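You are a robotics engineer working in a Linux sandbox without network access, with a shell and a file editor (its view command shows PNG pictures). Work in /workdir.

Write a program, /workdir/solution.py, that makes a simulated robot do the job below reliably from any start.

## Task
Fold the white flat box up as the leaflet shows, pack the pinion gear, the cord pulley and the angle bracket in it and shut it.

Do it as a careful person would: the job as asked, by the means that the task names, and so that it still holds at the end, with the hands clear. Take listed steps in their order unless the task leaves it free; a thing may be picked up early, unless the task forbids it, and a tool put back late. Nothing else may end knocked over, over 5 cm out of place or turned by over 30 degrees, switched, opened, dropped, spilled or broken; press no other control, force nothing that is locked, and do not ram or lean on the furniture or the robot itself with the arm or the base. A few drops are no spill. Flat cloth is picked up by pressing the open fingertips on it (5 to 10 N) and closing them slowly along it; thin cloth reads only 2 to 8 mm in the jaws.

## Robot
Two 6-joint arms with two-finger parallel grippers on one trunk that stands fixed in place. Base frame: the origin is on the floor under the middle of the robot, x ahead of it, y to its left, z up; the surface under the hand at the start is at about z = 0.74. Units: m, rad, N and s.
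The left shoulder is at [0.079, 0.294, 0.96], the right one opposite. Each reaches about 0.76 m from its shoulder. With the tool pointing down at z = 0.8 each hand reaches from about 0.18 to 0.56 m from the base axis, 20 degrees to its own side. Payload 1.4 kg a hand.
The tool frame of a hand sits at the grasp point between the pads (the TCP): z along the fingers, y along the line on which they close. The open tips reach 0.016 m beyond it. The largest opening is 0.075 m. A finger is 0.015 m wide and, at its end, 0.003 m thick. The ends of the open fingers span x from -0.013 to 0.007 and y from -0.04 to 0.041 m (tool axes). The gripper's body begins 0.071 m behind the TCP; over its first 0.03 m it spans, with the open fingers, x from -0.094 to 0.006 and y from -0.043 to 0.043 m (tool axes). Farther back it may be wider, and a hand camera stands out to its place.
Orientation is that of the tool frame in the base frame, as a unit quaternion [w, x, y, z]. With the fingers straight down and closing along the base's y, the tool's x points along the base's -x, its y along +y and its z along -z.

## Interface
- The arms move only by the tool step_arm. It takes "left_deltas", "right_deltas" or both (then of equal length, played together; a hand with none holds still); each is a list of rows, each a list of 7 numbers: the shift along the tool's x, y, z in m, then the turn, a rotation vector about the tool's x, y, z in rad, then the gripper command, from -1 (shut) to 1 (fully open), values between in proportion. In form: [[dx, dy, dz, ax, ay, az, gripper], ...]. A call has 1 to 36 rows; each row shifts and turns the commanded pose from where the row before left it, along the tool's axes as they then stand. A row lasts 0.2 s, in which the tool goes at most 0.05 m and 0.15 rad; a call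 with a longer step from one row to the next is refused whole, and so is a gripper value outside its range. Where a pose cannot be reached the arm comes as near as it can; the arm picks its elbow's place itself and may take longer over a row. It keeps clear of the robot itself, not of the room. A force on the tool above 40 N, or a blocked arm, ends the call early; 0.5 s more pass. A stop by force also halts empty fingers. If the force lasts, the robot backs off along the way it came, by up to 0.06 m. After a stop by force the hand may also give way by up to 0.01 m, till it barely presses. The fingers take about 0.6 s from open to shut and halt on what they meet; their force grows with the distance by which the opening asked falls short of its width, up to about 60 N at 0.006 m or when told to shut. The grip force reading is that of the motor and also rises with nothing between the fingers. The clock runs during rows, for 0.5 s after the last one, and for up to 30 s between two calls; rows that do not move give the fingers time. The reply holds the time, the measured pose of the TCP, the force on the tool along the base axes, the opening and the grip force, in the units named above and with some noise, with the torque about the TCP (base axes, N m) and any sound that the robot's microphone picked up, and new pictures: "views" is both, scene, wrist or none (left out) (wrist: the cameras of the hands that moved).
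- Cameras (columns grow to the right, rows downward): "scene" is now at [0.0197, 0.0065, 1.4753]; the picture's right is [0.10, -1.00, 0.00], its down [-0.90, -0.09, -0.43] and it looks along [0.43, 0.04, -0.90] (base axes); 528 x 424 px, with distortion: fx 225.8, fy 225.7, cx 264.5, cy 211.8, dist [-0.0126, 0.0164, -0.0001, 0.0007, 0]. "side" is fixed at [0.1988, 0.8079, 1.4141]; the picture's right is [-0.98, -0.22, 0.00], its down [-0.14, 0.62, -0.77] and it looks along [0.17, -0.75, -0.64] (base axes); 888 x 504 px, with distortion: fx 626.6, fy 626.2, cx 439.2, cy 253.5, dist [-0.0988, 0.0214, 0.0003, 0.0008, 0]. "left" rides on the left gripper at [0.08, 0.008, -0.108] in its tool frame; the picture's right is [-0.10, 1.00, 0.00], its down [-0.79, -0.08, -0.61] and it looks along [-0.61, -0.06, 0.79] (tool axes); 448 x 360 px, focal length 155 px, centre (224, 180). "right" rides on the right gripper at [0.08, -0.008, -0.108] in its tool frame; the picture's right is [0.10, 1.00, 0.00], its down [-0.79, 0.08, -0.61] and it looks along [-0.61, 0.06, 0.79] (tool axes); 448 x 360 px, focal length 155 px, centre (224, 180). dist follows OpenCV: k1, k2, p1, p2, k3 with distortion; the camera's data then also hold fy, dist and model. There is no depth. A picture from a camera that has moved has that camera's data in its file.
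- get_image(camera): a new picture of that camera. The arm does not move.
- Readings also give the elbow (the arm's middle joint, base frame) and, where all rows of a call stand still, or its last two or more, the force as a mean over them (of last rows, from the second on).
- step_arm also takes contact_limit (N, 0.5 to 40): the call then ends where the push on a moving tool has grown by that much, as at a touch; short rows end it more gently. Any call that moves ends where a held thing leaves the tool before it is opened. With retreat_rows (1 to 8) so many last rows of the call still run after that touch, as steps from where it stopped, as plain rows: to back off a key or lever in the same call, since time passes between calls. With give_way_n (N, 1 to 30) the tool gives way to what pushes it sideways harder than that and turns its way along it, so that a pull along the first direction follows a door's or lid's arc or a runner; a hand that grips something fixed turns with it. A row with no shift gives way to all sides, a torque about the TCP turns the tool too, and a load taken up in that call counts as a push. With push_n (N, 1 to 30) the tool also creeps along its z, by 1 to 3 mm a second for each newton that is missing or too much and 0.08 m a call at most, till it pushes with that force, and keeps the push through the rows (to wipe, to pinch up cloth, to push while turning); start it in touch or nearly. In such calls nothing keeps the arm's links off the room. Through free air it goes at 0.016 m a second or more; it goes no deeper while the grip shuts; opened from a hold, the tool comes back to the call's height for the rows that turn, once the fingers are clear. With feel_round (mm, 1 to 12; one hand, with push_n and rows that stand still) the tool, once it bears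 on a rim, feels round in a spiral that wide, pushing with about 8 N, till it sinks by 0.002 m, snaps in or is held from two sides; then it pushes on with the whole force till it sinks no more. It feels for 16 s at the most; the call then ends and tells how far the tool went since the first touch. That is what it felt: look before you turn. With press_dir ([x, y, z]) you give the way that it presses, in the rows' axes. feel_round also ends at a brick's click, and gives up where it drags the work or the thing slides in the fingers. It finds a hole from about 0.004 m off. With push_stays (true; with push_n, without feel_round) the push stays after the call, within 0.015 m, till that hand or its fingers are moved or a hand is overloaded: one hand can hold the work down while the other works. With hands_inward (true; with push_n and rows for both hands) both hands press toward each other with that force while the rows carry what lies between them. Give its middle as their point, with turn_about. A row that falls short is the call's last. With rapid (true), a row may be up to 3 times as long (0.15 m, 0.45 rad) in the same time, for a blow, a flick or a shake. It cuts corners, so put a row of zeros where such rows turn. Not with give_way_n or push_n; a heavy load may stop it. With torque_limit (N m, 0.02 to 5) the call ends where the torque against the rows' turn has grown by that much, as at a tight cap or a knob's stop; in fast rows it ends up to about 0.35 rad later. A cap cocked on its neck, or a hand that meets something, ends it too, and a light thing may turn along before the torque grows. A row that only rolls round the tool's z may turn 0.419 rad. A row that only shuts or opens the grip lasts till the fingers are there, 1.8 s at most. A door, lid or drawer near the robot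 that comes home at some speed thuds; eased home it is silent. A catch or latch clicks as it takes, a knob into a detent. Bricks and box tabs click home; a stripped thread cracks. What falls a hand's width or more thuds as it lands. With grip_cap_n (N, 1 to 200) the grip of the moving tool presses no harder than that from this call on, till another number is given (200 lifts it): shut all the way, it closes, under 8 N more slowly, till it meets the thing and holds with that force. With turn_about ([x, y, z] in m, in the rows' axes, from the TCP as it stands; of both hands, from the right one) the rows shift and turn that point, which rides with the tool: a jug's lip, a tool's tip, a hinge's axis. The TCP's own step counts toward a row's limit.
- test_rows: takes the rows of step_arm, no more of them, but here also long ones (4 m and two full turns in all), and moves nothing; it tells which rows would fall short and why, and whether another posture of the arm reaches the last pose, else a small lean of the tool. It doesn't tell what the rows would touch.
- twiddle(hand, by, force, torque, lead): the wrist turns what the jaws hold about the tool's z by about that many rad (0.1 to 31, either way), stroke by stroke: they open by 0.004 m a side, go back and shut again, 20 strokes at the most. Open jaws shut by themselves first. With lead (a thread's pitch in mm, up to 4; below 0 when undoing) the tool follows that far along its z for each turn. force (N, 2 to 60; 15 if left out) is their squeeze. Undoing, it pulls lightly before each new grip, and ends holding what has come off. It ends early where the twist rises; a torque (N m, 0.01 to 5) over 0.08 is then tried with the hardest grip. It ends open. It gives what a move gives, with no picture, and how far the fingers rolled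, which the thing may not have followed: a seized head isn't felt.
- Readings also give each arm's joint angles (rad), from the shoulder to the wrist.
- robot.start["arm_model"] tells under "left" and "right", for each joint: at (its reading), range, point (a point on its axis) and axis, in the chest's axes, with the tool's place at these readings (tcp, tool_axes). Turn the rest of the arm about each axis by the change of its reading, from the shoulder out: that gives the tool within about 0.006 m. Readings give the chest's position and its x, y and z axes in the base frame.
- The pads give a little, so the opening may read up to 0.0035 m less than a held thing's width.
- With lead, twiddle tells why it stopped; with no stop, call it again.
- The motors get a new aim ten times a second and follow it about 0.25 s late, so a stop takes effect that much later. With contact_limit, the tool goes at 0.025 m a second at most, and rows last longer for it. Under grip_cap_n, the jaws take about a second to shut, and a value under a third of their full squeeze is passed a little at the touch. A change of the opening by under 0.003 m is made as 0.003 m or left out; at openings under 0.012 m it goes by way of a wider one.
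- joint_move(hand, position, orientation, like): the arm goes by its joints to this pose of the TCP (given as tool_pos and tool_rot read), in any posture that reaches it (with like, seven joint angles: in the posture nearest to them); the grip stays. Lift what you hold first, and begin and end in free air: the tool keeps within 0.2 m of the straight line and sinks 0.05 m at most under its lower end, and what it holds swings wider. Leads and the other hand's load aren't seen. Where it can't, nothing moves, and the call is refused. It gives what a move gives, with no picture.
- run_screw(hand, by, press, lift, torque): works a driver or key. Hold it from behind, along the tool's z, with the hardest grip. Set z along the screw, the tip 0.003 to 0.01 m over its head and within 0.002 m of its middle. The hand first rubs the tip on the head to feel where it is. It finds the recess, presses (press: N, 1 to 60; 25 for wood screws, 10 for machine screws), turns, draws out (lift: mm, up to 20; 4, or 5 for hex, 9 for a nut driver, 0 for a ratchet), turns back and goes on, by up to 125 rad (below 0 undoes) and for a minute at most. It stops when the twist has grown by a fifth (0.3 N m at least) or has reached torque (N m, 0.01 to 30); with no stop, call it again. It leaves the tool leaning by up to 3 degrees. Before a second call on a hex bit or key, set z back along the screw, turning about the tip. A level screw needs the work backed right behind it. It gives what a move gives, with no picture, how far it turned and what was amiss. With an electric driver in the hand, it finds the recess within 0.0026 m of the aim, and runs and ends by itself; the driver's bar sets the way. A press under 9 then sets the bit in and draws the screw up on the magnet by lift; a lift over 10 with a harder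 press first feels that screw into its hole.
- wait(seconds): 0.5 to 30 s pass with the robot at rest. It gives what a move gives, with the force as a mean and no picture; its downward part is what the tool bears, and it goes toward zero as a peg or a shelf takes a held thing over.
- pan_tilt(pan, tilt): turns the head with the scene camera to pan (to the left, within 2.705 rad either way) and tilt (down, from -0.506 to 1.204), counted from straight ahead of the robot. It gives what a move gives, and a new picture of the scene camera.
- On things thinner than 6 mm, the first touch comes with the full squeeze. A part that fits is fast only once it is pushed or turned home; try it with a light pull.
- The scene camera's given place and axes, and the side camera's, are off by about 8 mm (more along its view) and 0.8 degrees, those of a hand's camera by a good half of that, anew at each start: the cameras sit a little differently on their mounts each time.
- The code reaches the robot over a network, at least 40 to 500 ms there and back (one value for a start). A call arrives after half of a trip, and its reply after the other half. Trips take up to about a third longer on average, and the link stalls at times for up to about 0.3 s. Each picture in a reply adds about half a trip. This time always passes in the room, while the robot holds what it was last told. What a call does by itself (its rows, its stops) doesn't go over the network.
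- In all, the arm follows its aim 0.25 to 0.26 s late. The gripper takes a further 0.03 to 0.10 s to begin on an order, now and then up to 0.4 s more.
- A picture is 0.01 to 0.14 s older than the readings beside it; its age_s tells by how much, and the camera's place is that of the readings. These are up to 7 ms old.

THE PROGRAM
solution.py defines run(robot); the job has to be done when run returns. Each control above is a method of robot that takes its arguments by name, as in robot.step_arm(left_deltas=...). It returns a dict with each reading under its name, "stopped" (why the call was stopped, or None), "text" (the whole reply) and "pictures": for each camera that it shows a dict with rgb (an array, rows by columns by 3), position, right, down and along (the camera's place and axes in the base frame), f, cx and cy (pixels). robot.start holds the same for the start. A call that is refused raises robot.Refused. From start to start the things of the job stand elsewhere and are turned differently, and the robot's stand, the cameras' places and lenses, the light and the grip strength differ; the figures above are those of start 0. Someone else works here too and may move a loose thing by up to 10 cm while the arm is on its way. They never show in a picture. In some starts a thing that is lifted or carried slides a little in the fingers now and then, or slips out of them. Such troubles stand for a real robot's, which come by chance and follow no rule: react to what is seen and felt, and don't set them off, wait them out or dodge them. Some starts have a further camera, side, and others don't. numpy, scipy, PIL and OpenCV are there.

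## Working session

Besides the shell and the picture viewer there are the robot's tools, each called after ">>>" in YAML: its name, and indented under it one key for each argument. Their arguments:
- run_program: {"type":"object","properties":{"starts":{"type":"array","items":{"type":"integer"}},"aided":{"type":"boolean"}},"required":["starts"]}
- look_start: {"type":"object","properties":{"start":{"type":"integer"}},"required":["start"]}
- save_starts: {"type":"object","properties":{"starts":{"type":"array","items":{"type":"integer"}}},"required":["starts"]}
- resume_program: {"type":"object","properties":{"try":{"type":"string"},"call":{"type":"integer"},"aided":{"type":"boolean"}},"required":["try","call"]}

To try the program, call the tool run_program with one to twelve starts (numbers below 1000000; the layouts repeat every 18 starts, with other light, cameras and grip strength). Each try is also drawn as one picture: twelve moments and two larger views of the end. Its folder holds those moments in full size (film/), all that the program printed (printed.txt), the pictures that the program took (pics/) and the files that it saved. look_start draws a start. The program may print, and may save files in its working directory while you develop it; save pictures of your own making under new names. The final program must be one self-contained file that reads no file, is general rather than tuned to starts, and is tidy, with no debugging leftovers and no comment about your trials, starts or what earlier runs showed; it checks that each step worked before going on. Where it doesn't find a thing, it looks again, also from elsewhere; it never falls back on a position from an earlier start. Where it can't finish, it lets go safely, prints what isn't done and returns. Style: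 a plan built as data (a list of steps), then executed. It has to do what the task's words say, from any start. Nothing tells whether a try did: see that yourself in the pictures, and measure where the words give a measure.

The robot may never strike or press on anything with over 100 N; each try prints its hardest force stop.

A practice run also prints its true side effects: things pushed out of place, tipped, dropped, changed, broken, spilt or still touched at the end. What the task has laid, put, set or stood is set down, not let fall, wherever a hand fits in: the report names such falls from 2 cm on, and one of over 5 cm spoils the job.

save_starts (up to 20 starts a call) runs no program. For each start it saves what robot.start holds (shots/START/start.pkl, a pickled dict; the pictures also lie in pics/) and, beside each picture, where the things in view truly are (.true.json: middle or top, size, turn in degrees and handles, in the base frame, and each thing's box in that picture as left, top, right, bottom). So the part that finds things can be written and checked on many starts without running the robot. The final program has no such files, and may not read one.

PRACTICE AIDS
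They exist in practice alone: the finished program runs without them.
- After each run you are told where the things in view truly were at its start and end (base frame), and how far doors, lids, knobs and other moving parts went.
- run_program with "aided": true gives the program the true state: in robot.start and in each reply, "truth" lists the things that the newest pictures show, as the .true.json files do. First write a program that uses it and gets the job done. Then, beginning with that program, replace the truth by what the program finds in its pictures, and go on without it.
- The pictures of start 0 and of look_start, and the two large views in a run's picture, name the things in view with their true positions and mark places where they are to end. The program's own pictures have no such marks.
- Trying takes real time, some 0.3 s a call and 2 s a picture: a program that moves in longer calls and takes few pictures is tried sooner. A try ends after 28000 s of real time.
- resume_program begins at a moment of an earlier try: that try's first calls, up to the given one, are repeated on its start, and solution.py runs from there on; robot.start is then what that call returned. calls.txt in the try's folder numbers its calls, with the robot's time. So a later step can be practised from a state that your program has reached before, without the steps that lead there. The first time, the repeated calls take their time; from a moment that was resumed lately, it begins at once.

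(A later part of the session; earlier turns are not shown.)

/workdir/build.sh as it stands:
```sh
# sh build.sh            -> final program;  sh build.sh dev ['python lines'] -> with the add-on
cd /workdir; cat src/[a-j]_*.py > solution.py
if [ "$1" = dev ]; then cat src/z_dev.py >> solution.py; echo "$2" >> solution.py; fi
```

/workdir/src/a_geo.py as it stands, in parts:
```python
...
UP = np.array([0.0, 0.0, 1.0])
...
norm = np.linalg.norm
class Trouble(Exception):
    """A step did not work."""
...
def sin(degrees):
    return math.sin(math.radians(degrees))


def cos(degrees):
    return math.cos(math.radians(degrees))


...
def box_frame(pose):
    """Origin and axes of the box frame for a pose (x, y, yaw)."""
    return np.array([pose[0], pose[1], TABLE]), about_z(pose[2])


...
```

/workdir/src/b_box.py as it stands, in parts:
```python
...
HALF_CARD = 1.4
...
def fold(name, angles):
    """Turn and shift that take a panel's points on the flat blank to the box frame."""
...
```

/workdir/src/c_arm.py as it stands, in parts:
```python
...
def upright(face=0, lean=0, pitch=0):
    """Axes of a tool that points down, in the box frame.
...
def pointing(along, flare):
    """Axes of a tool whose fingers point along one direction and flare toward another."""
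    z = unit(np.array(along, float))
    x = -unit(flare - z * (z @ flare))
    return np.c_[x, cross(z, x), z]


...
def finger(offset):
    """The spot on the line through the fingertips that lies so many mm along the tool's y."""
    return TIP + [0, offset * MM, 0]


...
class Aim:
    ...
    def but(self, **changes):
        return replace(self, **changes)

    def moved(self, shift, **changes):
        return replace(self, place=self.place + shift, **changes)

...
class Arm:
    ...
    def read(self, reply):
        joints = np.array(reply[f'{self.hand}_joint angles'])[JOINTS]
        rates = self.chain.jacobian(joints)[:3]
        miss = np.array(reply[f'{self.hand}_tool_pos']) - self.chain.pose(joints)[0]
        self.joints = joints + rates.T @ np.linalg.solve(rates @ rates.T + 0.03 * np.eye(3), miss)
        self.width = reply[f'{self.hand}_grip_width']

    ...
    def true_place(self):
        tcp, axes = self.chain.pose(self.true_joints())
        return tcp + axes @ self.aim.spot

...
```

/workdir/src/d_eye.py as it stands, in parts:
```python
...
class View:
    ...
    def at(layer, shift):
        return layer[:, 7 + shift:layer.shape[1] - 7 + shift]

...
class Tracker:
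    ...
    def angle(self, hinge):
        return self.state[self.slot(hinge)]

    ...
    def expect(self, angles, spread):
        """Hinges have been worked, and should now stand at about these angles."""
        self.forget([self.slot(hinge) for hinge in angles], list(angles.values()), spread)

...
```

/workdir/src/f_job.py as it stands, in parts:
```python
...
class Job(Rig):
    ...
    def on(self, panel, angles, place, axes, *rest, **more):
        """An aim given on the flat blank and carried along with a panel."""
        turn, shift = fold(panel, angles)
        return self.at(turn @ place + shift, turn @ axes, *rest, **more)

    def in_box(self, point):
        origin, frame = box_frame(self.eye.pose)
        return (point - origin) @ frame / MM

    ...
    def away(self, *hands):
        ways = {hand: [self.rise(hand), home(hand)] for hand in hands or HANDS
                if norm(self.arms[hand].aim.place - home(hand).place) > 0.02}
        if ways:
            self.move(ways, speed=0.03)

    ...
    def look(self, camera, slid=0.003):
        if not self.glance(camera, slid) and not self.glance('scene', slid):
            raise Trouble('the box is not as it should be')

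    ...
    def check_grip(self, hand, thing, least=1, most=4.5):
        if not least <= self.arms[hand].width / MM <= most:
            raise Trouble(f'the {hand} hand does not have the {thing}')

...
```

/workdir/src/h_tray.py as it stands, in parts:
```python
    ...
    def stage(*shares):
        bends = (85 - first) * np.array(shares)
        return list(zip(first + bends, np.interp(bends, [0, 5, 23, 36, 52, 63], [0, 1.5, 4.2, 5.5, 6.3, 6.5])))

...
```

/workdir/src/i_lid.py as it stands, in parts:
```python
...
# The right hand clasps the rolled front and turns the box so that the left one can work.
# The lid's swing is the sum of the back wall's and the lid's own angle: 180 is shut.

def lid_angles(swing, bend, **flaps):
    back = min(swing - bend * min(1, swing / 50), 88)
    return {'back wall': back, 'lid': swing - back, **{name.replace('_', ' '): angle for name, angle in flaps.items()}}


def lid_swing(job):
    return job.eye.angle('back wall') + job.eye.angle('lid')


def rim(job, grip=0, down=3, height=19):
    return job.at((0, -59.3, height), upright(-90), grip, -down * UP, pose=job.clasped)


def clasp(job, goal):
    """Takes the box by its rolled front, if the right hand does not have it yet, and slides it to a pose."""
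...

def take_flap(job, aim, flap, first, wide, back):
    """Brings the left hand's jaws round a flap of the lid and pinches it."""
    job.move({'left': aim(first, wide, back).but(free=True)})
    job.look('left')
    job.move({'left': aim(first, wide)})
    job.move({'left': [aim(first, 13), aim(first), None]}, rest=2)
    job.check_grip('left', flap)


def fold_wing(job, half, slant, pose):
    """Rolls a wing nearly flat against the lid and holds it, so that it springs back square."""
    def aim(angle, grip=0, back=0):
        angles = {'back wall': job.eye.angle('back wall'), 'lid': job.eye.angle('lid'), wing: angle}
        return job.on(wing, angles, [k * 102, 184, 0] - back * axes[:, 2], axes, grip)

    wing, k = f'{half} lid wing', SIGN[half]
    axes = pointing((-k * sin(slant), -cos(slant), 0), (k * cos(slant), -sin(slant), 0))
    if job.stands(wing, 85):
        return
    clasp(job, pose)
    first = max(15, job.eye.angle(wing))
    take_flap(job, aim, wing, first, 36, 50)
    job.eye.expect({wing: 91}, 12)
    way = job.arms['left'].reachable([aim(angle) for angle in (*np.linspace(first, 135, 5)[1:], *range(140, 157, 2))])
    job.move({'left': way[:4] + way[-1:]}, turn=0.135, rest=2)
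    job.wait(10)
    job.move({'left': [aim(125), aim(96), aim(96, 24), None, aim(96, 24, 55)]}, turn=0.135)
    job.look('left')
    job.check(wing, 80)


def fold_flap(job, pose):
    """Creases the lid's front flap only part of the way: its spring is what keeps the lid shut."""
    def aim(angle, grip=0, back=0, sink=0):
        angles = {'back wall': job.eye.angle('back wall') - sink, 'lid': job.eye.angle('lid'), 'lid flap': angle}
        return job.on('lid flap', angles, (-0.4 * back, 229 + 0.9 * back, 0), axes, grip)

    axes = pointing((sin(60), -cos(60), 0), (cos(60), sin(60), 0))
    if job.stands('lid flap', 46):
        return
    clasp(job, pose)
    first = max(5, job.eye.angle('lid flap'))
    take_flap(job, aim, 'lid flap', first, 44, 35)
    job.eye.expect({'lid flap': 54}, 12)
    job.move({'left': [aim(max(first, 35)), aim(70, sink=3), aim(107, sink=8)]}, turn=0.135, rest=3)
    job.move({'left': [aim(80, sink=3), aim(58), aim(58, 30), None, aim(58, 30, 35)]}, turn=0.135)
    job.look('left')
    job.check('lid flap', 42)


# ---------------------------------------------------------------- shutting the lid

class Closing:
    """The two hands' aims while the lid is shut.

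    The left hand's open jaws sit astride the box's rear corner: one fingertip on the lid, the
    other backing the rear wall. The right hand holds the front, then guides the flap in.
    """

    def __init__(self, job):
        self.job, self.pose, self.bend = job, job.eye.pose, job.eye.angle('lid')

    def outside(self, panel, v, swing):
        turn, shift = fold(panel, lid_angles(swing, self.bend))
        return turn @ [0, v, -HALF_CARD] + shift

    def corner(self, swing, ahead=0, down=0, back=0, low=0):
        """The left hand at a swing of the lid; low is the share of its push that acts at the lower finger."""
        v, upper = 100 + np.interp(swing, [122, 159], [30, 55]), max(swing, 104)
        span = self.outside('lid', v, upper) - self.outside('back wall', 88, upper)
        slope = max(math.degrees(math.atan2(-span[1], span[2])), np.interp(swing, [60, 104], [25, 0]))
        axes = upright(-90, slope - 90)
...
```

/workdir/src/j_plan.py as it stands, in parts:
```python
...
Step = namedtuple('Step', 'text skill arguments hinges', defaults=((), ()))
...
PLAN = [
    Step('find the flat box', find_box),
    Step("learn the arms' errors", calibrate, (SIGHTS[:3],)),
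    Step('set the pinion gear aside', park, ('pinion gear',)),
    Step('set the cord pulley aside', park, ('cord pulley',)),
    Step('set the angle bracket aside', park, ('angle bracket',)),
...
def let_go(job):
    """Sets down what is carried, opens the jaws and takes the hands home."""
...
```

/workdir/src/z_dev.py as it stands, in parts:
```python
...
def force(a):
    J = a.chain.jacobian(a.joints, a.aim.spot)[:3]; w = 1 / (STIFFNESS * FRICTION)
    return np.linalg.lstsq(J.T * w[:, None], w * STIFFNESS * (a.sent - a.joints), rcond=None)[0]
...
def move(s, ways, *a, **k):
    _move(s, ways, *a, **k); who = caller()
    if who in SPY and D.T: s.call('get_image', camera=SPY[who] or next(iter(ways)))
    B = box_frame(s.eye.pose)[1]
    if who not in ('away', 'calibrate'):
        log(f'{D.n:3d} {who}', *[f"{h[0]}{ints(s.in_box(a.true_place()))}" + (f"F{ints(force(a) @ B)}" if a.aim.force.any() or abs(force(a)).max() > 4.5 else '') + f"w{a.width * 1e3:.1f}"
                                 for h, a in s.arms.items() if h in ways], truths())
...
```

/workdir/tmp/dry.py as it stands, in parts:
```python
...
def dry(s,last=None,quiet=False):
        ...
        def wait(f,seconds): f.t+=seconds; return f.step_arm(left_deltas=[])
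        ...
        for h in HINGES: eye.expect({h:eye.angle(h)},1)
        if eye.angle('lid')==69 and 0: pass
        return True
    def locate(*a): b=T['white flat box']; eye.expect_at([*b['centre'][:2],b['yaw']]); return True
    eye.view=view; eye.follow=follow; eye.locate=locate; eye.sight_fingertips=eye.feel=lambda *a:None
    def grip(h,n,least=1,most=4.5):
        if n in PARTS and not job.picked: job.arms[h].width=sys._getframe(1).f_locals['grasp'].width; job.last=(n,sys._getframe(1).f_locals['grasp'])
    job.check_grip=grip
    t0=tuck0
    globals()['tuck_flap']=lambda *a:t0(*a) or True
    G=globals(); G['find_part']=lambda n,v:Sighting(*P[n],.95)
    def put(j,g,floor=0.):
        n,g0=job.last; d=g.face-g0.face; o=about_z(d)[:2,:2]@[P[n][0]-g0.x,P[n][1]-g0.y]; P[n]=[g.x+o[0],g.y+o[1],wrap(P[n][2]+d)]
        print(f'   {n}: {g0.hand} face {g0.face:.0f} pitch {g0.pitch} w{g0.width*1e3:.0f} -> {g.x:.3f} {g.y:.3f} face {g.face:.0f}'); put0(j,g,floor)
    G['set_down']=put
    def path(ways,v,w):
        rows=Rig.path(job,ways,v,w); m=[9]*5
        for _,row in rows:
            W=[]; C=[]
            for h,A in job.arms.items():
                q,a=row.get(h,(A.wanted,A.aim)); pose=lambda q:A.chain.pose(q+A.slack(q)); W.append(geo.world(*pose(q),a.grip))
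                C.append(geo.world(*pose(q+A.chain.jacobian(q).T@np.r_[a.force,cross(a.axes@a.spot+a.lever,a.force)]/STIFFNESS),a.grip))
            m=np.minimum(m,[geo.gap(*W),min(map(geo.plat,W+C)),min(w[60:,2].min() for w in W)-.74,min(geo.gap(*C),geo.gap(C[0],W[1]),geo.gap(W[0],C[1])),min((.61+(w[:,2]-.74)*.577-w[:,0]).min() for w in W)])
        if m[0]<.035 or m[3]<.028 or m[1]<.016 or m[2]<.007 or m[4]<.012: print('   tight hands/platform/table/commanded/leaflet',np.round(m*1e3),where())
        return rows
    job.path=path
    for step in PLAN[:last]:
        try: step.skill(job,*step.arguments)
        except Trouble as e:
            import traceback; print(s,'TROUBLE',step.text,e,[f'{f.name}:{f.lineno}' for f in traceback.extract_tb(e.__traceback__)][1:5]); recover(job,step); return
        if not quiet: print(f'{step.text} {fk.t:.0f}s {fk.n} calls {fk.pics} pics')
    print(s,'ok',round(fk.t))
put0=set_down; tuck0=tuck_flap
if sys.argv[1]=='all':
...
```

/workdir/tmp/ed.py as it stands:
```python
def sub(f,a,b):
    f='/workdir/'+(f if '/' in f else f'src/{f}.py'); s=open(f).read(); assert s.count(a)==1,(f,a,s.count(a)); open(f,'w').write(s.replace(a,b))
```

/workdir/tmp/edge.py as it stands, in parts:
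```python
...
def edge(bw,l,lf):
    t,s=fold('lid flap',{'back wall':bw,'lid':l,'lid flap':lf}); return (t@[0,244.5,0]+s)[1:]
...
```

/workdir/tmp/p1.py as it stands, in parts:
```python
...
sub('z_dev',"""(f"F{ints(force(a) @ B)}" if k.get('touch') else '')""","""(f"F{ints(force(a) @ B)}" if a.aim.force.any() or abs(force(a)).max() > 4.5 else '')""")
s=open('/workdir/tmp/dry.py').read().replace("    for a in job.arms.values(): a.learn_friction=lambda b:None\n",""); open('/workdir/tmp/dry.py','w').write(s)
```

```bash
cd /workdir; cat src/g_parts.py src/h_tray.py src/e_parts.py
```

```text
# ---------------------------------------------------------------- handling the parts

WAITING_SPOTS = [(0.32, 0.36), (0.42, 0.36), (0.37, 0.44), (0.5, 0.39)]
PACKED_SPOTS = {'pinion gear': (-52, 14), 'cord pulley': (-10, -10), 'angle bracket': (39, 18)}
CARRYING, APPROACH = 0.049, 0.075
FAR_SIDE = np.array([(0.6 + z / 2, y, TABLE + z) for y in np.arange(-0.22, 0.3, 0.02) for z in np.arange(0.02, 0.2, 0.02)])


@dataclass
class Grasp:
    """A hand astride a part of a given width; its fingers flare toward face and lean that way by pitch."""
    hand: str
    x: float
    y: float
    face: float
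    pitch: float
    width: float

    def aim(self, height=0.0, play=None):
        """The aim at a height above the table, with the jaws shut or so much wider than the part."""
        back = (0.007 - height) * math.tan(math.radians(self.pitch))
        place = [self.x - back * cos(self.face), self.y - back * sin(self.face),
                 TABLE + height + 0.002 + 0.004 * abs(sin(self.pitch))]
        return Aim(place, about_z(SQUARE + self.face) @ upright(0, 0, self.pitch), self.width + play if play else 0)

    def lookout(self, height):
        """The aim above the part, moved out where the robot's platform would hide the part from the camera."""
        aim = self.aim(height, 0.022)
        camera = aim.tcp + aim.axes @ MOUNT[self.hand][0]
        return aim.moved([max(0, 0.2 + 1.5 * max(0, 0.2 - self.x) - camera[0]), 0, 0])

    def possible(self, job, obstacles, play):
        aims = self.aim(0, play), self.aim(CARRYING, play), self.aim(APPROACH, play)
        return (all(job.arms[self.hand].solve(aim)[1] > 0.1 and aim.clearance(PLATFORM) > 0.016 for aim in aims)
                and aims[0].clearance(obstacles) > 0.003)


def survey(job, names):
    """Looks for parts from one place after another until each has been seen well."""
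    found = {}
    for cameras in job.vantages():
        for camera in cameras:
            view, _ = job.eye.view(camera)
            for name in PARTS:
                seen = find_part(name, view)
                if seen and (name not in found or seen.match > found[name].match):
                    found[name] = seen
        if all(name in found and found[name].match > 0.7 for name in names):
            break
    job.parts = found
    for name in names:
        if name not in found:
            raise Trouble(f'the {name} is not to be seen')


def other_parts(job, name):
    return [np.array([seen.x, seen.y, TABLE]) for other, seen in job.parts.items() if other != name]


def obstacles_for(job, name):
    """Points on the other parts and on what stands up of the box."""
    edges = job.eye.shape().edges()[0]
    return np.vstack([edges[edges[:, 2] > TABLE + 0.008]]
                     + [place + np.array(disc(22, 22)) * MM for place in other_parts(job, name)])


def choose_grasp(job, name, pitches, last=None):
    """The handiest grasp that the part's place allows, preferring one like the last."""
    part, (x, y, yaw, _), options = PARTS[name], job.parts[name], []
    for hand in HANDS:
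        if part.is_round:
            grips = [(x, y, face, part.width, 0) for face in range(-90, 91, 15)]
        else:
            grips = [(x - 0.008 * cos(yaw), y - 0.008 * sin(yaw), wrap(yaw + turn + skew), part.width, abs(skew))
                     for turn in (0, 180) for skew in (0, -10, 10, -20, 20)]
            grips += [(x, y, wrap(yaw + turn), 0.0415, 25) for turn in (90, 270)]
            grips += [(x, y, face, 0.048, 70) for face in (0, -15, 15)]
        for *place, face, width, awkward in grips:
            for pitch in pitches:
                cost = abs(pitch) + 0.15 * abs(face - azimuth(hand, x, y) / 2) + awkward
                cost += 60 * (y * SIGN[hand] > 0)
                if last and (last.hand, last.pitch) == (hand, pitch) and abs(face - last.face) < 14:
                    cost -= 15
                options.append((cost, Grasp(hand, *place, face, pitch, width)))
    obstacles = obstacles_for(job, name)
    options.sort(key=lambda option: option[0])
    return next((grasp for avoided in (np.vstack([obstacles, FAR_SIDE]), obstacles)
                 for _, grasp in options if grasp.possible(job, avoided, 0.022)), None)


def pick(job, name, pitches):
    """Looks at a part from just above it until it lies as expected, and takes it."""
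    grasp = choose_grasp(job, name, pitches)
    for _ in range(4):
        if not grasp:
            raise Trouble(f'there is no way to take the {name}')
        hand = grasp.hand
        job.away(OTHER[hand])
        job.move({hand: job.over(hand, grasp.lookout(APPROACH)) + [grasp.lookout(CARRYING)]})
        seen = find_part(name, job.eye.view(hand)[0])
        if not seen:
            raise Trouble(f'the {name} is no longer there')
        job.parts[name] = seen
        last, grasp = grasp, choose_grasp(job, name, pitches, grasp)
        if (grasp and (grasp.hand, grasp.pitch) == (hand, last.pitch) and abs(grasp.face - last.face) < 25
                and math.hypot(grasp.x - last.x, grasp.y - last.y) < 0.02):
            break
    else:
        raise Trouble(f'the {name} does not keep still')
    job.move({hand: [grasp.aim(0.03, 0.022), grasp.aim(0, 0.022)]}, speed=0.02, rest=2)
    job.shut_jaws(hand, 20)
    job.check_grip(hand, name, 15, 53)
    job.picked = replace(grasp, width=job.arms[hand].width)
    return job.picked


def carry_over(job, name, start, goal, height):
    """Lifts a part and takes it, level, to above its goal."""
    def between(share):
        x, y, face = (a + (b - a) * share for a, b in ((start.x, goal.x), (start.y, goal.y), (start.face, goal.face)))
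        return replace(start, x=x, y=y, face=face).aim(height)

    job.move({start.hand: [between(share) for share in np.linspace(0, 1, 4)]}, turn=0.1)
    job.check_grip(start.hand, name, start.width / MM - 6, 53)


def set_down(job, grasp, floor=0.0):
    """Sets the held part on the table, or on a floor above it, and lifts the hand off."""
    hand = grasp.hand
    job.move({hand: [grasp.aim(floor + 0.012), grasp.aim(floor).but(force=-3 * UP)]}, speed=0.015)
    job.picked = None
    job.move({hand: [grasp.aim(floor, 0.012), None, grasp.aim(0.06, 0.012)]}, cap=200)


def is_packed(job, name):
    u, v, _ = job.in_box(np.array([*job.parts[name][:2], TABLE]))
    return abs(u) < 70 and -42 < v < 48


def park(job, name, anyway=False):
    """Sets a part aside where neither the blank nor the hands will sweep over it."""
    if name not in job.parts:
        survey(job, [name])
    if 0.29 < job.parts[name].x < 0.48 and abs(job.parts[name].y) > 0.32 and not anyway:
        return
    grasp = pick(job, name, (0, 12, -12, 24, -24, 33, -33))
    taken = np.vstack([job.eye.shape().edges()[0], *other_parts(job, name)])[:, :2]
    goals = (replace(grasp, x=x, y=-y * SIGN[grasp.hand], face=face)
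             for room in (0.08, 0.055) for x, y in WAITING_SPOTS for face in (0, 45, -45, 90, -90)
             if norm(taken - [x, -y * SIGN[grasp.hand]], axis=1).min() > room)
    obstacles = obstacles_for(job, name)
    goal = next((goal for goal in goals if goal.possible(job, obstacles, 0.012)), None)
    if not goal:
        raise Trouble(f'there is no room for the {name}')
    carry_over(job, name, grasp, goal, CARRYING if job.eye.angle('right side') > 20 else 0.034)
    set_down(job, goal)
    seen = find_part(name, job.eye.view(goal.hand)[0])
    if not seen or math.hypot(seen.x - goal.x, seen.y - goal.y) > 0.035:
        raise Trouble(f'the {name} is not where it was set')
    job.parts[name] = seen


def packed_spot(job, name, grasp):
    """The grasp that sets a part in the box, as near to its own spot as the others leave room for."""
    origin, frame = box_frame(job.eye.pose)
    spots = [PACKED_SPOTS[name]] + [(u, v) for u in range(-56, 45, 4) for v in range(-14, 23, 4)]
    others, obstacles = other_parts(job, name), obstacles_for(job, name)
    for room in (0.045, 0.041):
        for spot in sorted(spots, key=lambda spot: math.dist(spot, PACKED_SPOTS[name])):
            place = origin + frame[:, :2] @ spot * MM
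            goal = replace(grasp, x=place[0], y=place[1], face=wrap(job.eye.pose[2]))
            if (all(norm(place - other) > room for other in others)
                    and goal.aim(CARD * MM, 0.012).clearance(obstacles) > room - 0.044):
                return goal
    raise Trouble(f'there is no room for the {name} in the box')


def pack(job, name):
    if name not in job.parts:
        survey(job, [name])
    if is_packed(job, name):
        return
    bring(job, SIDEWAYS, 0.04, 20)
    if not choose_grasp(job, name, (0,)):
        park(job, name, anyway=True)
    grasp = pick(job, name, (0,))
    carry_over(job, name, grasp, packed_spot(job, name, grasp), CARRYING)
    job.look(grasp.hand)
    set_down(job, packed_spot(job, name, grasp), CARD * MM)
    job.parts.pop(name)
    seen = find_part(name, job.eye.view(grasp.hand)[0])
    if seen:
        job.parts[name] = seen
    if not seen or not is_packed(job, name):
        raise Trouble(f'the {name} is not in the box')


# ---------------------------------------------------------------- folding the sides and ears

def bite(job, hand):
    """Starts a side's crease: one fingertip presses the base while the other pad lifts the side's edge."""
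    def aim(lean, grip, span, push, height=CARD):
        return job.at((u, -30, height), upright(0, lean), grip, -push * UP, finger(span / 2), SIGN[hand])

    side = f'{hand} side'
    flat = job.eye.angle(side) < 6
    u = 74 if flat else 55
    gap = 86.5 + 37.5 * cos(job.eye.angle(side)) - u
    wide, lean = min(75, gap + 11), math.degrees(CARD / gap) + 0.7 if flat else 0
    job.away(OTHER[hand])
    job.move({hand: job.over(hand, aim(lean, wide, wide, 0), 0.04)})
    job.look(hand)
    job.move({hand: [aim(lean, wide, wide, 0, 9), aim(lean, wide, wide, 20)]})
    job.eye.feel(hand, CARD * MM)
    job.eye.expect({side: 18}, 14)
    job.move({hand: aim(lean, 0, gap, 20)}, cap=18, rest=3)
    job.move({hand: aim(-33, 0, gap - 6, 20)}, turn=0.12 if flat else 0.055, rest=0)
    wide = min(75, gap + 8)
    job.move({hand: [aim(-33, wide, wide, 8), aim(-15, wide, wide, 0, 35)]}, cap=200, turn=0.12)
    job.look(hand, 0.006)


def stand_side(job, hand):
    """Pushes a side well past upright with a fingertip and holds it there, so that it springs back upright."""
    def arc(angle, push, gap=0, down=0):
        out, across = np.array([cos(angle), 0, sin(angle)]), np.array([-sin(angle), 0, cos(angle)])
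        slope = max(angle, 38)
        place = [86.5 + gap, 0, HALF_CARD] + 37.5 * out - 1.5 * across - 9 * np.array([cos(slope), 0, sin(slope)])
        return job.at(place, upright(0, 90 - min(slope, 64)), 28, push * across - down * UP, finger(-14), SIGN[hand])

    side, other = f'{hand} side', OTHER[hand]
    if job.stands(side, 82):
        return
    bring(job, FACING, 0.03, 8)
    for _ in range(5):
        if not job.stands(side, 14):
            bite(job, hand)
    job.check(side, 14)
    first = job.eye.angle(side)
    job.move({hand: job.over(hand, arc(first, 0, 18), 0.04) + [arc(first, 0, 18)]})
    held = hold(job, other, (18, 0), upright(10, 38), 20, SIGN[other])
    job.look(hand)
    job.eye.expect({side: 86, f'{hand} back ear': -10, f'{hand} front ear': -10}, 10)
    way = [arc(first, 0, 2), arc(first + 8, 2.5), arc(max(first + 15, 42), 4.6)]
    way += [arc(angle, 5.5) for angle in (60, 78, 95, 112, 130) if angle > first + 15]
    way += [arc(141, 6), arc(143, 6, down=8)]
    job.move({hand: way, other: braced(held, way, 0.45)}, speed=0.012)
    job.wait(12)
    way = [arc(135, 4), arc(115, 1), arc(90, 0), arc(76, 0)]
    job.move({hand: way + [way[-1].moved(0.04 * UP)], other: braced(held, way, 0.45)})
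    job.look(hand)
    job.away()
    job.check(side, 78)


def fold_ear(job, hand, end):
    """Pinches an ear, rolls it well past square and lets it go at a right angle to its side."""
    def aim(angle, grip=0, side=80, u=104.5):
        angles = {'right side': side, f'right {end} ear': angle}
        return job.on(f'right {end} ear', angles, (u, toward * 86.5, 0), axes, grip, side=SIGN[hand])

    def astride(lead, height=0.0):
        """The open jaws round the ear, already turned ahead by lead where the wrist needs that."""
        angle, side = job.eye.angle(ear), job.eye.angle(f'{hand} side')
        return aim(angle, 30 + 0.3 * lead, side).moved(height * UP, axes=aim(angle + lead, 0, min(side, 79)).axes)

    ear, toward = f'{hand} {end} ear', 1 if end == 'back' else -1
    axes = pointing((-cos(12), toward * sin(12), 0), (0, toward, 0))
    lead = next((lead for lead in range(0, 60, 2) if job.arms[hand].solve(astride(lead, 0.046))[1] > 0.08), 60)
    job.move({hand: [job.rise(hand), astride(lead, 0.046).but(free=True)]})
    job.look(hand)
    first = job.eye.angle(ear) + lead
    job.move({hand: astride(lead)})
    job.move({hand: [astride(lead).but(grip=0.012), aim(first, 0, min(job.eye.angle(f'{hand} side'), 79)), None]}, rest=2)
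    job.check_grip(hand, ear)
    job.eye.expect({ear: 86}, 10)
    job.eye.expect({f'{hand} side': 87}, 5)
    way = job.arms[hand].reachable([aim(angle) for angle in (*np.linspace(first, 120, 5)[1:], *range(122, 152, 2))])
    job.move({hand: way[:4] + way[-1:]}, turn=0.135, rest=2)
    job.wait(10)
    job.move({hand: [aim(120), aim(103, 0, 86), aim(90, 0, 91), aim(90, 22, 91), None, aim(90, 22, 91, 150)]}, turn=0.13)
    job.look(hand, 0.005)
    job.check(ear, 77)


def fold_ears(job, hand):
    other = OTHER[hand]
    bring(job, FACING, 0.008, 3)
    hold(job, other, (55, 140), upright(10, 35), 10, SIGN[other])
    for end in ('back', 'front'):
        if not job.stands(f'{hand} {end} ear', 80):
            fold_ear(job, hand, end)
    job.away()


# ---------------------------------------------------------------- rolling the front
#
# The box lies sideways, its front to the robot's right. The right hand works on the front,
# its fingers closing along v: the near one is outside the box, the far one toward the lid.

def outward(angle):
    """The way that a front panel points when it is folded up by an angle."""
    return np.array([0, -cos(angle), sin(angle)])


def inward(angle):
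    """The way that such a panel is pushed to fold it farther."""
    return np.array([0, sin(angle), cos(angle)])


def near_finger(job, place, lean, grip, force=(0, 0, 0)):
    return job.at(place, upright(-90, lean), grip, force, finger(-grip / 2))


def sweep(job, held, aim, stages, share):
    """Pushes a panel round its crease, learning stage by stage how stiff that is; returns the stiffness."""
    stiffness = 1
    for stage in stages:
        way = [aim(angle, stiffness * push) for angle, push in stage]
        job.move({'right': way, 'left': braced(held, way, share)}, speed=0.012)
        lag = (way[-1].place - job.arms['right'].true_place()) @ unit(way[-1].force)
        stiffness *= 1 + np.clip(150 * lag / stage[-1][1], -0.18, 0.18)
    return stiffness


def get_under_front(job):
    """Tips the box up by its left side and lowers the front's edge onto the right hand's near finger."""
    def low(v, height=4):
        return near_finger(job, (-48, v, height), 52, 42)

    def side(tilt, *more):
        return job.tipped(side_pinch(job, 'left', -25, *more), 244, -tilt)

    job.move({'right': job.over('right', low(-156), 0.05) + [low(-156, 12)]})
    take_side(job, 'left', -25)
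    job.move({'left': side(3.6), 'right': low(-156)})
    job.move({'right': low(-123)}, speed=0.015)
    job.move({'left': [side(1.8), side(1.8, 25), None, side(1.8, 25, 160)]})


def strip_pinch(job, wall, top, grip=0, push=0, v=-121):
    """The jaws astride the inner wall, for angles of the front wall and of the crease at its top."""
    return job.on('inner wall', {'front wall': wall, 'wall top': top}, (-48, v, 0),
                  pointing((0, 1, 0), (1, 0, 0)), grip, push * inward(wall))


def strip_angle(job):
    return job.eye.angle('wall top') + 0.8 * job.eye.angle('inner wall')


def crease_top(job):
    """Breaks the crease at the top of the front wall, which the left hand pins down."""
    def arc(angle, push):
        place = [-48, -100, HALF_CARD] + 40 * outward(angle) - 1.5 * inward(angle) - 11 * outward(max(angle, 38))
        return near_finger(job, place, 90 - np.clip(angle, 38, 55), 18 if angle < 40 else 12, push * inward(angle))

    if strip_angle(job) > 42:
        return
    bring(job, SIDEWAYS, 0.025, 6)
    get_under_front(job)
    held = hold(job, 'left', (3, -73), upright(-90, -42), 23, look=False)
    job.eye.expect({'wall top': max(10, strip_angle(job)), 'inner wall': 7}, 4)
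    job.eye.nudge(0.006 * box_frame(job.eye.pose)[1][:2, 1])
    job.look('right')
    job.eye.expect({'wall top': 56}, 14)
    job.eye.expect({'inner wall': 2}, 2)
    job.move({'right': near_finger(job, (-48, -127, 4), 52, 22)})
    sweep(job, held, arc, [[(20, 3), (42, 5.4)], [(60, 6.6), (75, 6.8)], [(90, 6.8), (102, 6.8)]], 0.15)
    job.wait(6)
    way = [arc(85, 3.5), arc(64, 0.5), strip_pinch(job, 0, 62, 28), strip_pinch(job, 0, 62, 28, v=-170)]
    job.move({'right': way, 'left': held}, speed=0.018)
    job.move({'left': [held.eased(), held.eased(box_frame(job.eye.pose)[1] @ [0, 0.04, 0.05])]})
    job.look('right')
    if strip_angle(job) < 42:
        raise Trouble('the inner wall does not stay up')


def pin_base(job):
    if not job.arms['left'].aim.force.any():
        bring(job, SIDEWAYS, 0.03, 8)
        hold(job, 'left', (-8, 32), upright(-90, -35), 20)
    return job.arms['left'].aim


def crease_foot(job):
    """Pinches the raised inner wall and lifts the front wall by it."""
    def astride(grip, v=-121):
        return strip_pinch(job, job.eye.angle('front wall'), strip_angle(job) + 3, grip, v=v)

    if job.stands('front wall', 16):
        return
    pin_base(job)
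    job.move({'right': [job.rise('right'), astride(30, -170).but(free=True)]})
    job.look('right')
    job.move({'right': [astride(30), astride(14), astride(0), None]}, rest=2)
    job.check_grip('right', 'inner wall')
    job.eye.expect({'front wall': 22, 'wall top': 56}, 10)
    way = job.arms['right'].reachable([strip_pinch(job, wall, 66 - wall / 8, 0, min(3, wall / 8)) for wall in range(8, 53, 4)])
    job.move({'right': way[:-1:4] + way[-1:]}, turn=0.1, rest=5)
    job.move({'right': [strip_pinch(job, 27, 62), strip_pinch(job, 27, 62, 28), None, strip_pinch(job, 27, 62, 28, v=-160)]},
             turn=0.12)
    job.look('right')
    job.check('front wall', 15)


def stand_front(job, held):
    """Pushes the front wall upright with the near finger; returns how hard that has to push."""
    def arc(angle, push, back=0):
        gap = 1.5 + 8 * math.tan(math.radians(max(0, 40 - angle)))
        place = [-5, -62.5, HALF_CARD] + min(32, 39 - angle / 8) * outward(angle) - gap * inward(angle) + back * outward(40)
        return near_finger(job, place, 50, 64, push * inward(angle))

    def stage(*shares):
        bends = (85 - first) * np.array(shares)
        return list(zip(first + bends, np.interp(bends, [0, 5, 23, 36, 52, 63], [0, 1.5, 4.2, 5.5, 6.3, 6.5])))

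    first = np.clip(job.eye.angle('front wall'), 19, 60)
    job.move({'right': [job.rise('right', 0.1), arc(first - 10, 0, 50).but(free=True)]})
    job.eye.expect({'wall top': 57, 'inner wall': first / 3 - 3}, 7)
    job.look('right')
    return sweep(job, held, arc, [[(first - 10, 0)] + stage(0.08, 0.37, 0.57), stage(0.82, 1)], 0.4) * stage(1)[0][1]


def near_tip(job):
    return job.in_box(job.arms['right'].true_place())


def roll_front(job):
    """Stands the front wall up, then folds the inner wall down over the ears with the far finger."""
    def astride(height, lean, grip, push=0, down=0):
        return near_finger(job, (-5, face, height), lean, grip, (0, push, -down))

    if job.stands('front wall', 80):
        return
    held, face, stiff = pin_base(job), -63.5, 1 if job.eye.angle('front wall') < 38 else 0.65
    push = stand_front(job, held)
    job.clicks = 0
    job.eye.expect({'front wall': 89, 'wall top': 82, 'inner wall': 96}, 7)
    job.eye.expect({f'{half} {panel}': 89 for half in HANDS for panel in ('side', 'front ear')}, 3)
    job.move({'right': [astride(27, 55, 50, 0.95 * push), astride(27, 55, 38, 0.85 * push)]}, speed=0.012)
    face = np.clip(near_tip(job)[1] - 2.5, -67, -59)
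    for *stage, down in ((28, 37, 35, 0.6 * push, 7), (28, 24, 32, 0.5, 12), (25, 8, 28.5, -0.5, 11), (22, 0, 25, 0, 8)):
        job.move({'right': astride(*stage, stiff * down), 'left': held}, speed=0.012, rest=2)
    if near_tip(job)[2] > 27:
        raise Trouble('the inner wall is caught on the ears')
    for gap in (21, 22.5, 24):
        job.move({'right': [astride(19, 0, gap, 0, 6), astride(14, 0, gap, 0, 16)]}, speed=0.012, rest=3)
        height = near_tip(job)[2]
        job.move({'right': [astride(height, 0, gap, 0, 1), astride(height, 0, 4), None]}, rest=2)
        if job.arms['right'].width < 0.0105:
            break
    job.check_grip('right', 'rolled front', 6.5, 10.5)
    frame = box_frame(job.eye.pose)[1]
    job.move({'left': [held.eased(), held.eased(frame @ [0, 0.03, 0.05]), held.eased(frame @ [0, 0.09, 0.05])]})
    pry(job)
    job.look('right', 0.008)
    job.check('front wall', 80)


def pry(job):
    """Rocks the squeezing jaws over the front's top, so that the far fingertip drags the tabs into their slots."""
    def width(lean):
        return (9.3 + depth * sin(lean)) / cos(lean)

    def aim(lean, grip, down=14):
        return job.at((u, v, z + depth), upright(-90, -lean), grip, -down * UP,
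                      finger(-width(lean) / 2) - [0, 0, depth * MM], lever=0.05 * box_frame(job.eye.pose)[1][:, 1])

    u, v, z = near_tip(job)
    depth, grip = np.clip(38 - z, 22, 32), 4
    for lean in (8, 16, 24):
        last, grip = grip, width(lean) - 4.5
        job.move({'right': [aim(lean, last), aim(lean, grip)]}, rest=2)
    clear = [near_finger(job, (u, v - out, z + up), 0, gap) for out, up, gap in ((8, 4, 44), (32, 6, 72), (32, 75, 72))]
    job.move({'right': [aim(24, grip, 0), aim(24, grip + 16, 0), None] + clear})


def seat_tabs(job):
    """Presses on top of the rolled front until both tabs have clicked into their slots."""
    def aim(u, height, push=0):
        return job.at((u, -59, height), upright(0), 0, -push * UP)

    roll_front(job)
    for u in (0, 47, -47):
        job.move({'right': job.over('right', aim(u, 41), 0.08)})
        job.look('right')
        job.move({'right': [aim(u, 47), aim(u, 41, 22), None, aim(u, 41), aim(u, 90)]})
        if job.clicks >= 2:
            break
    job.eye.expect({'front wall': 89, 'wall top': 88, 'inner wall': 91}, 1 if job.clicks >= 2 else 8)
    job.look('right')
    job.check('front wall', 84)
    job.away()


# ---------------------------------------------------------------- seeing the parts

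Part = namedtuple('Part', 'coloured pieces width is_round')
Sighting = namedtuple('Sighting', 'x y yaw match')


def disc(radius, height):
    return [(radius * cos(a), radius * sin(a), z) for a in range(0, 360, 20) for z in (0, height)]


PARTS = {
    'pinion gear': Part(lambda r, g, b: (r > 1.58 * g) & (b < 0.65 * g) & (r > 60),
                        [disc(20, 12), disc(10, 22)], 0.039, True),
    'cord pulley': Part(lambda r, g, b: (b > 1.2 * g) & (r > 1.15 * g) & (b > 35), [disc(19, 20)], 0.037, True),
    'angle bracket': Part(lambda r, g, b: (r < 0.78 * g) & (b < 0.9 * g) & (g > 35),
                          [block((-21, 21), (-14, 14), (0, 4)), block((-21, -17), (-14, 14), (0, 22)),
                           block((-17,), (-2, 2), (4, 20)) + block((15,), (-2, 2), (4,))], 0.0275, False)}


def middle_of(mask):
    moments = cv2.moments(mask, True)
    return np.array([moments['m10'], moments['m01']]) / max(moments['m00'], 1) + 0.5


def fit_part(part, view, patch, corner, zoom):
    """Lays the part's outline over a patch of its colour, trying each way it may be turned."""
    camera = view.camera
    size = patch.shape[::-1]
    free = cv2.warpAffine(view.free, np.c_[zoom * np.eye(2), -zoom * corner], size) > 0.5
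    patch = patch * free

    def below(mask):
        return camera.on_level(corner + middle_of(mask) / zoom, TABLE + 0.01)[0, :2]

    def outline(x, y, yaw):
        origin, axes = box_frame((x, y, yaw))
        canvas = np.zeros_like(patch)
        for piece in part.pieces:
            pixels = (camera.project(np.array(piece) * MM @ axes.T + origin) - corner) * zoom - 0.5
            cv2.fillConvexPoly(canvas, cv2.convexHull(np.int32(pixels * 4)), 1, shift=2)
        return canvas * free

    def tried(yaw):
        place = below(patch)
        for _ in range(2):
            drawn = outline(*place, yaw)
            place = place + (below(patch) - below(drawn)) * drawn.any()
        drawn = outline(*place, yaw)
        return Sighting(*place, yaw, (drawn & patch).sum() / max((drawn | patch).sum(), 1))

    if part.is_round:
        return tried(0)
    rough = max(map(tried, range(-180, 180, 12)), key=lambda seen: seen.match)
    return max(map(tried, rough.yaw + np.arange(-8, 9, 2)), key=lambda seen: seen.match)


def find_part(name, view):
    """Where a picture shows a part on the table or in the box; None if it does not."""
    part, camera, zoom, best = PARTS[name], view.camera, 3, None
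    mask = np.uint8(part.coloured(*cv2.split(view.rgb)) & (view.free > 0))
    _, _, boxes, middles = cv2.connectedComponentsWithStats(cv2.morphologyEx(mask, cv2.MORPH_CLOSE, np.ones((3, 3))))
    for (left, top, wide, high, area), middle in zip(boxes[1:], middles[1:]):
        place = camera.on_level(middle, TABLE + 0.01)[0]
        across = 0.04 * camera.lens['f'] / max(camera.depth(place), 0.01)
        if not (0.1 < place[0] < 0.75 and abs(place[1]) < 0.6 and max(0.12 * across ** 2, 12) < area < 3 * across ** 2):
            continue
        margin = int(across / 2) + 3
        corner = np.maximum([left - margin, top - margin], 0)
        close = view.rgb[corner[1]:top + high + margin, corner[0]:left + wide + margin]
        patch = np.uint8(part.coloured(*cv2.split(cv2.resize(close, None, fx=zoom, fy=zoom))))
        patch = cv2.morphologyEx(patch, cv2.MORPH_OPEN, np.ones((3, 3)))
        if part.is_round and patch.any():
            cv2.fillConvexPoly(patch, cv2.convexHull(cv2.findNonZero(patch)), 1)
        seen = fit_part(part, view, patch, corner, zoom) if patch.any() else None
        if seen and seen.match > (best.match if best else 0.35):
            best = seen
    return best
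```

```bash
cd /workdir; cp src/i_lid.py tmp/i_lid_071.py; python3 - <<'EOF'
s=open('src/i_lid.py').read()
head=s[:s.index('def fold_flap')]
new='''def fold_flap(job, pose):
    """Creases the lid's front flap only part of the way: its spring is what keeps the lid shut."""
    def aim(angle, grip=0, back=0, sink=0):
        angles = {'back wall': job.eye.angle('back wall') - sink, 'lid': job.eye.angle('lid'), 'lid flap': angle}
        return job.on('lid flap', angles, (-0.4 * back, 229 + 0.9 * back, 0), axes, grip)

    axes = pointing((sin(60), -cos(60), 0), (cos(60), sin(60), 0))
    clasp(job, pose)
    first = np.clip(job.eye.angle('lid flap'), 5, 40)
    job.move({'left': [aim(first, 44, 35).but(free=True), aim(first, 44)]})
    pinch_flap(job, aim, 'lid flap', first)
    job.move({'left': [aim(max(first, 35)), aim(70, sink=3), aim(107, sink=8)]}, turn=0.135, rest=3)
    job.check_grip('left', 'lid flap')
    job.eye.expect({'lid flap': FLAP_REST}, 2)
    job.move({'left': [aim(80, sink=3), aim(58), aim(58, 30), None, aim(58, 30, 35)]}, turn=0.135)


# ---------------------------------------------------------------- shutting the lid

class Closing:
    """The two hands' aims while the lid is shut.

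    The left hand's open jaws sit astride the box's rear corner: one fingertip on the lid, the
    other backing the rear wall. The right hand holds the front, then guides the flap in.
    """

    def __init__(self, job):
        self.job, self.pose, self.bend, self.lift = job, job.eye.pose, job.eye.angle('lid'), 0

    def outside(self, panel, v, swing):
        turn, shift = fold(panel, lid_angles(swing, self.bend))
        return turn @ [0, v, -HALF_CARD] + shift

    def corner(self, swing, ahead=0, down=0, back=0):
        """The left hand at a swing of the lid."""
        upper = max(swing, 104, 88 + self.bend)
        v = 100 + np.interp(upper, [122, 159], [30, 55])
        span = self.outside('lid', v, upper) - self.outside('back wall', 88, upper)
        slope = max(math.degrees(math.atan2(-span[1], span[2])), np.interp(swing, [60, 104], [25, 0]))
        axes = upright(-90, slope - 90)
        return self.job.at(self.outside('lid', v, swing) - back * axes[:, 2] + self.lift * UP, axes, norm(span),
                           (0, -ahead, -down), finger(-norm(span) / 2), pose=self.pose)

    def hook(self, lean, push):
        """The right hand's jaws loosely over the front, leaning out of the lid's way."""
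        grip = np.interp(lean, [0, 30], [14, 20])
        return self.job.at((0, -64, np.interp(lean, [15, 58], [20, 28])), upright(-90, lean), grip, (0, push, 0),
                           finger(-grip / 2), pose=self.job.clasped)

    def horn(self, v, height, lean=14, push=0, down=0):
        """The right hand as a shoehorn: the flap's edge bears on the back of its far finger."""
        return self.job.at((0, v, height), upright(-90, lean), 25, (0, push, -down), finger(15))

    def under_edge(self, v):
        """The height for the horn's tip when the flap's edge has been pushed back to v."""
        turn, shift = fold('lid', {hinge: self.job.eye.angle(hinge) for hinge in ('back wall', 'lid')})
        _, hinge, height = turn @ [0, 216, 0] + shift
        return max(46, height - math.sqrt(max(28.5 ** 2 - (hinge - v) ** 2, 14 ** 2)) - 13)

    def tip(self, hand):
        return self.job.in_box(self.job.arms[hand].true_place())


def lower_lid(job, hands):
    """Swings the lid down until its wings are inside the sides and its flap is over the front."""
    def swing(stages, right):
        job.move({'left': [hands.corner(*stage) for stage in stages], 'right': [right(stage[1]) for stage in stages]}, rest=2)

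    first = lid_swing(job)
    job.move({'left': [hands.corner(first, back=130).moved(0.02 * UP, free=True), hands.corner(first, back=60),
                       hands.corner(first, back=10)]})
    swing([(first + 5, 1, 0)] + [(78, 2.8, 0.5), (90, 4, 1.4), (98, 6.5, 3), (106, 8, 4.5)] * (hands.bend < 25),
          lambda ahead: rim(job).but(force=hands.hook(0, 0.8 * ahead).force - 2 * UP))
    ahead = norm(job.arms['left'].aim.force[:2]) - 0.5
    job.move({'right': [hands.hook(lean, ahead) for lean in (0, 15, 35, 58)]}, turn=0.1)
    swing([(122, 8, 5.5)] * (hands.bend < 25) + [(138, 5.5, 5.3), (147, 3.5, 4.7), (150, 2, 4.3), (150, 1.3, 4.2)],
          lambda ahead: hands.hook(58, ahead - 0.6))
    hook = hands.hook(58, 0)
    job.clasped = None
    job.move({'right': [hook.moved(0.002 * UP - 0.035 * hook.axes[:, 2]), hands.horn(-95, 58), hands.horn(-82, 60)]}, turn=0.13)


def poise_lid(job, hands):
    """Measures the lid's swing, and corrects it until there is room for the horn under the flap's edge."""
    for _ in range(4):
        _, v, height = hands.tip('left')
        job.eye.expect({'back wall': 90, 'lid flap': FLAP_REST}, 2)
        job.eye.expect({'lid': 90 - math.degrees(math.atan2(height - 40.3, 62.5 - v))}, 4)
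        job.look('right', 0.005)
        if 148 < lid_swing(job) < 157.5:
            return
        hands.lift += np.clip(0.8 * (lid_swing(job) - 153), -8, 8)
        job.move({'left': hands.corner(150, 1.3, 4.2)}, rest=3)
    raise Trouble('the lid does not stay just over the front')


def tuck_flap(job, hands):
    """Bends the flap back with the horn, slides both in behind the front and draws the horn out."""
    def both(*stages):
        job.move({'left': [hands.corner(*left) for left, _ in stages],
                  'right': [hands.horn(*right) for _, right in stages]}, speed=0.012, rest=2)

    both(*(((150, ahead, down), (v, hands.under_edge(v), 14, push))
           for ahead, down, v, push in ((1.3, 4.2, -80, 0), (1.3, 4.2, -69, 0.3), (1.8, 4.4, -62, 2), (2.8, 4.6, -55, 3.5),
                                        (4.3, 5.3, -46, 5.3))))
    both(((158, 4.3, 7), (-47, 42, 23, 5.3, 0.5)), ((166, 4, 10), (-44, 27, 30, 4.8, 1)))
    if hands.tip('right')[2] > 36:
        raise Trouble('the flap does not go in')
    both(((171, 3.5, 19), (-45, 27, 30, 3.5)))
    both(((174, 2.5, 19), (-53, 42, 32, 1.5, -3)), ((177, 1.5, 17), (-64, 58, 32, 0, -1)), ((178, 1.5, 17), (-85, 66, 14)))


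def shut_lid(job, pose):
    clasp(job, pose)
    hands = Closing(job)
    lower_lid(job, hands)
    poise_lid(job, hands)
    tuck_flap(job, hands)
    job.move({'left': hands.corner(181, 1.5, 20)}, rest=3)
    job.wait(5)
    shut, frame = hands.corner(180), box_frame(hands.pose)[1]
    job.move({'left': [shut, shut.moved(frame @ [0, 0.008, 0.01]), shut.moved(frame @ [0, 0.02, 0.05])]})
    job.wait(3)
    job.eye.expect({'back wall': 87, 'lid flap': 85}, 3)
    job.eye.expect({'lid': 92}, 10)
    job.look('right', 0.005)
    job.away()
    if lid_swing(job) < 173:
        raise Trouble('the lid does not stay shut')
'''
open('src/i_lid.py','w').write(head+new)
import sys; sys.path.insert(0,'tmp')
from ed import sub
sub('i_lid','''def take_flap(job, aim, flap, first, wide, back):
    """Brings the left hand's jaws round a flap of the lid and pinches it."""
    job.move({'left': aim(first, wide, back).but(free=True)})
    job.look('left')
    job.move({'left': aim(first, wide)})
    job.move({'left': [aim(first, 13), aim(first), None]}, rest=2)
''','''def pinch_flap(job, aim, flap, angle):
    job.move({'left': [aim(angle, 13), aim(angle), None]}, rest=2)
''')
sub('i_lid','''    take_flap(job, aim, wing, first, 36, 50)
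''','''    job.move({'left': aim(first, 36, 50).but(free=True)})
    job.look('left')
    job.move({'left': aim(first, 36)})
    pinch_flap(job, aim, wing, first)
''')
sub('i_lid','''180 is shut.

def lid_angles''','''180 is shut.

FLAP_REST = 54


def lid_angles''')
sub('tmp/dry.py','''    t0=tuck0
    globals()['tuck_flap']=lambda *a:t0(*a) or True
''','')
sub('tmp/dry.py','put0=set_down; tuck0=tuck_flap','put0=set_down')
sub('tmp/dry.py','''    for step in PLAN[:last]:
''','''    steps=PLAN[:last]
    if os.environ.get('AGAIN'):
        def again(j): let_go(j); eye.expect({'back wall':51,'lid':50},2)
        steps=steps+[Step('again',again),PLAN[-1]]
    for step in steps:
''')
EOF
AGAIN=1 python3 tmp/dry.py 17 2>&1 | tail -22
```

```text
roll the front over the ears 403s 134 calls 56 pics
press the tabs into their slots 415s 137 calls 58 pics
   pinion gear: left face 0 pitch 0 w39 -> 0.318 -0.010 face 0
pack the pinion gear 428s 143 calls 61 pics
   cord pulley: right face 0 pitch 0 w37 -> 0.360 -0.034 face 0
pack the cord pulley 444s 150 calls 64 pics
   angle bracket: right face 0 pitch 0 w28 -> 0.402 -0.006 face 0
pack the angle bracket 458s 156 calls 67 pics
raise the back 484s 166 calls 70 pics
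fold the lid's right wing in 510s 173 calls 73 pics
fold the lid's left wing in 541s 180 calls 76 pics
fold the lid's flap in 556s 185 calls 77 pics
Traceback (most recent call last):
  File "/workdir/tmp/dry.py", line 63, in <module>
    else: dry(int(sys.argv[1]),int(sys.argv[2]) if len(sys.argv)>2 else None)
          ~~~^^^^^^^^^^^^^^^^^^^^^^^^^^^^^^^^^^^^^^^^^^^^^^^^^^^^^^^^^^^^^^^^
  File "/workdir/tmp/dry.py", line 55, in dry
    try: step.skill(job,*step.arguments)
         ~~~~~~~~~~^^^^^^^^^^^^^^^^^^^^^
  File "<string>", line 2011, in shut_lid
  File "<string>", line 1967, in lower_lid
TypeError: can't multiply sequence by non-int of type 'numpy.bool'
```

```bash
cd /workdir; python3 - <<'EOF'
import sys; sys.path.insert(0,'tmp')
from ed import sub
sub('i_lid','''    def swing(stages, right):
        job.move({'left': [hands.corner(*stage) for stage in stages], 'right': [right(stage[1]) for stage in stages]}, rest=2)

    first = lid_swing(job)
''','''    def swing(stages, right):
        stages = [stage for stage in stages if stage[0] > min(first + 25, 145)] or [(first + 5, 1, 0)]
        job.move({'left': [hands.corner(*stage) for stage in stages], 'right': [right(stage[1]) for stage in stages]}, rest=2)
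        return stages[-1][1]

    first = lid_swing(job)
''')
sub('i_lid','''                       hands.corner(first, back=10)]})
    swing([(first + 5, 1, 0)] + [(78, 2.8, 0.5), (90, 4, 1.4), (98, 6.5, 3), (106, 8, 4.5)] * (hands.bend < 25),
          lambda ahead: rim(job).but(force=hands.hook(0, 0.8 * ahead).force - 2 * UP))
    ahead = norm(job.arms['left'].aim.force[:2]) - 0.5
    job.move({'right': [hands.hook(lean, ahead) for lean in (0, 15, 35, 58)]}, turn=0.1)
    swing([(122, 8, 5.5)] * (hands.bend < 25) + [(138, 5.5, 5.3), (147, 3.5, 4.7), (150, 2, 4.3), (150, 1.3, 4.2)],
          lambda ahead: hands.hook(58, ahead - 0.6))
''','''                       hands.corner(first, back=10), hands.corner(first + 5, 1)]})
    push = swing([(78, 2.8, 0.5), (90, 4, 1.4), (98, 6.5, 3), (106, 8, 4.5)],
                 lambda ahead: rim(job).but(force=hands.hook(0, 0.8 * ahead).force - 2 * UP))
    job.move({'right': [hands.hook(lean, push - 0.5) for lean in (0, 15, 35, 58)]}, turn=0.1)
    swing([(122, 8, 5.5), (138, 5.5, 5.3), (147, 3.5, 4.7), (150, 2, 4.3), (150, 1.3, 4.2)],
          lambda ahead: hands.hook(58, ahead - 0.6))
''')
EOF
AGAIN=1 python3 tmp/dry.py 17 2>&1 | tail -12
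```

```text
   cord pulley: right face 0 pitch 0 w37 -> 0.360 -0.034 face 0
pack the cord pulley 444s 150 calls 64 pics
   angle bracket: right face 0 pitch 0 w28 -> 0.402 -0.006 face 0
pack the angle bracket 458s 156 calls 67 pics
raise the back 484s 166 calls 70 pics
fold the lid's right wing in 510s 173 calls 73 pics
fold the lid's left wing in 541s 180 calls 76 pics
fold the lid's flap in 556s 185 calls 77 pics
shut the lid 603s 200 calls 80 pics
again 604s 201 calls 80 pics
shut the lid 651s 219 calls 84 pics
17 ok 651
```

```bash
cd /workdir; sh build.sh dev 'SPY={"tuck_flap":"right"}; TRIES=2'; python3 -c "import ast;ast.parse(open('solution.py').read())"
```

```text
(no output)
```

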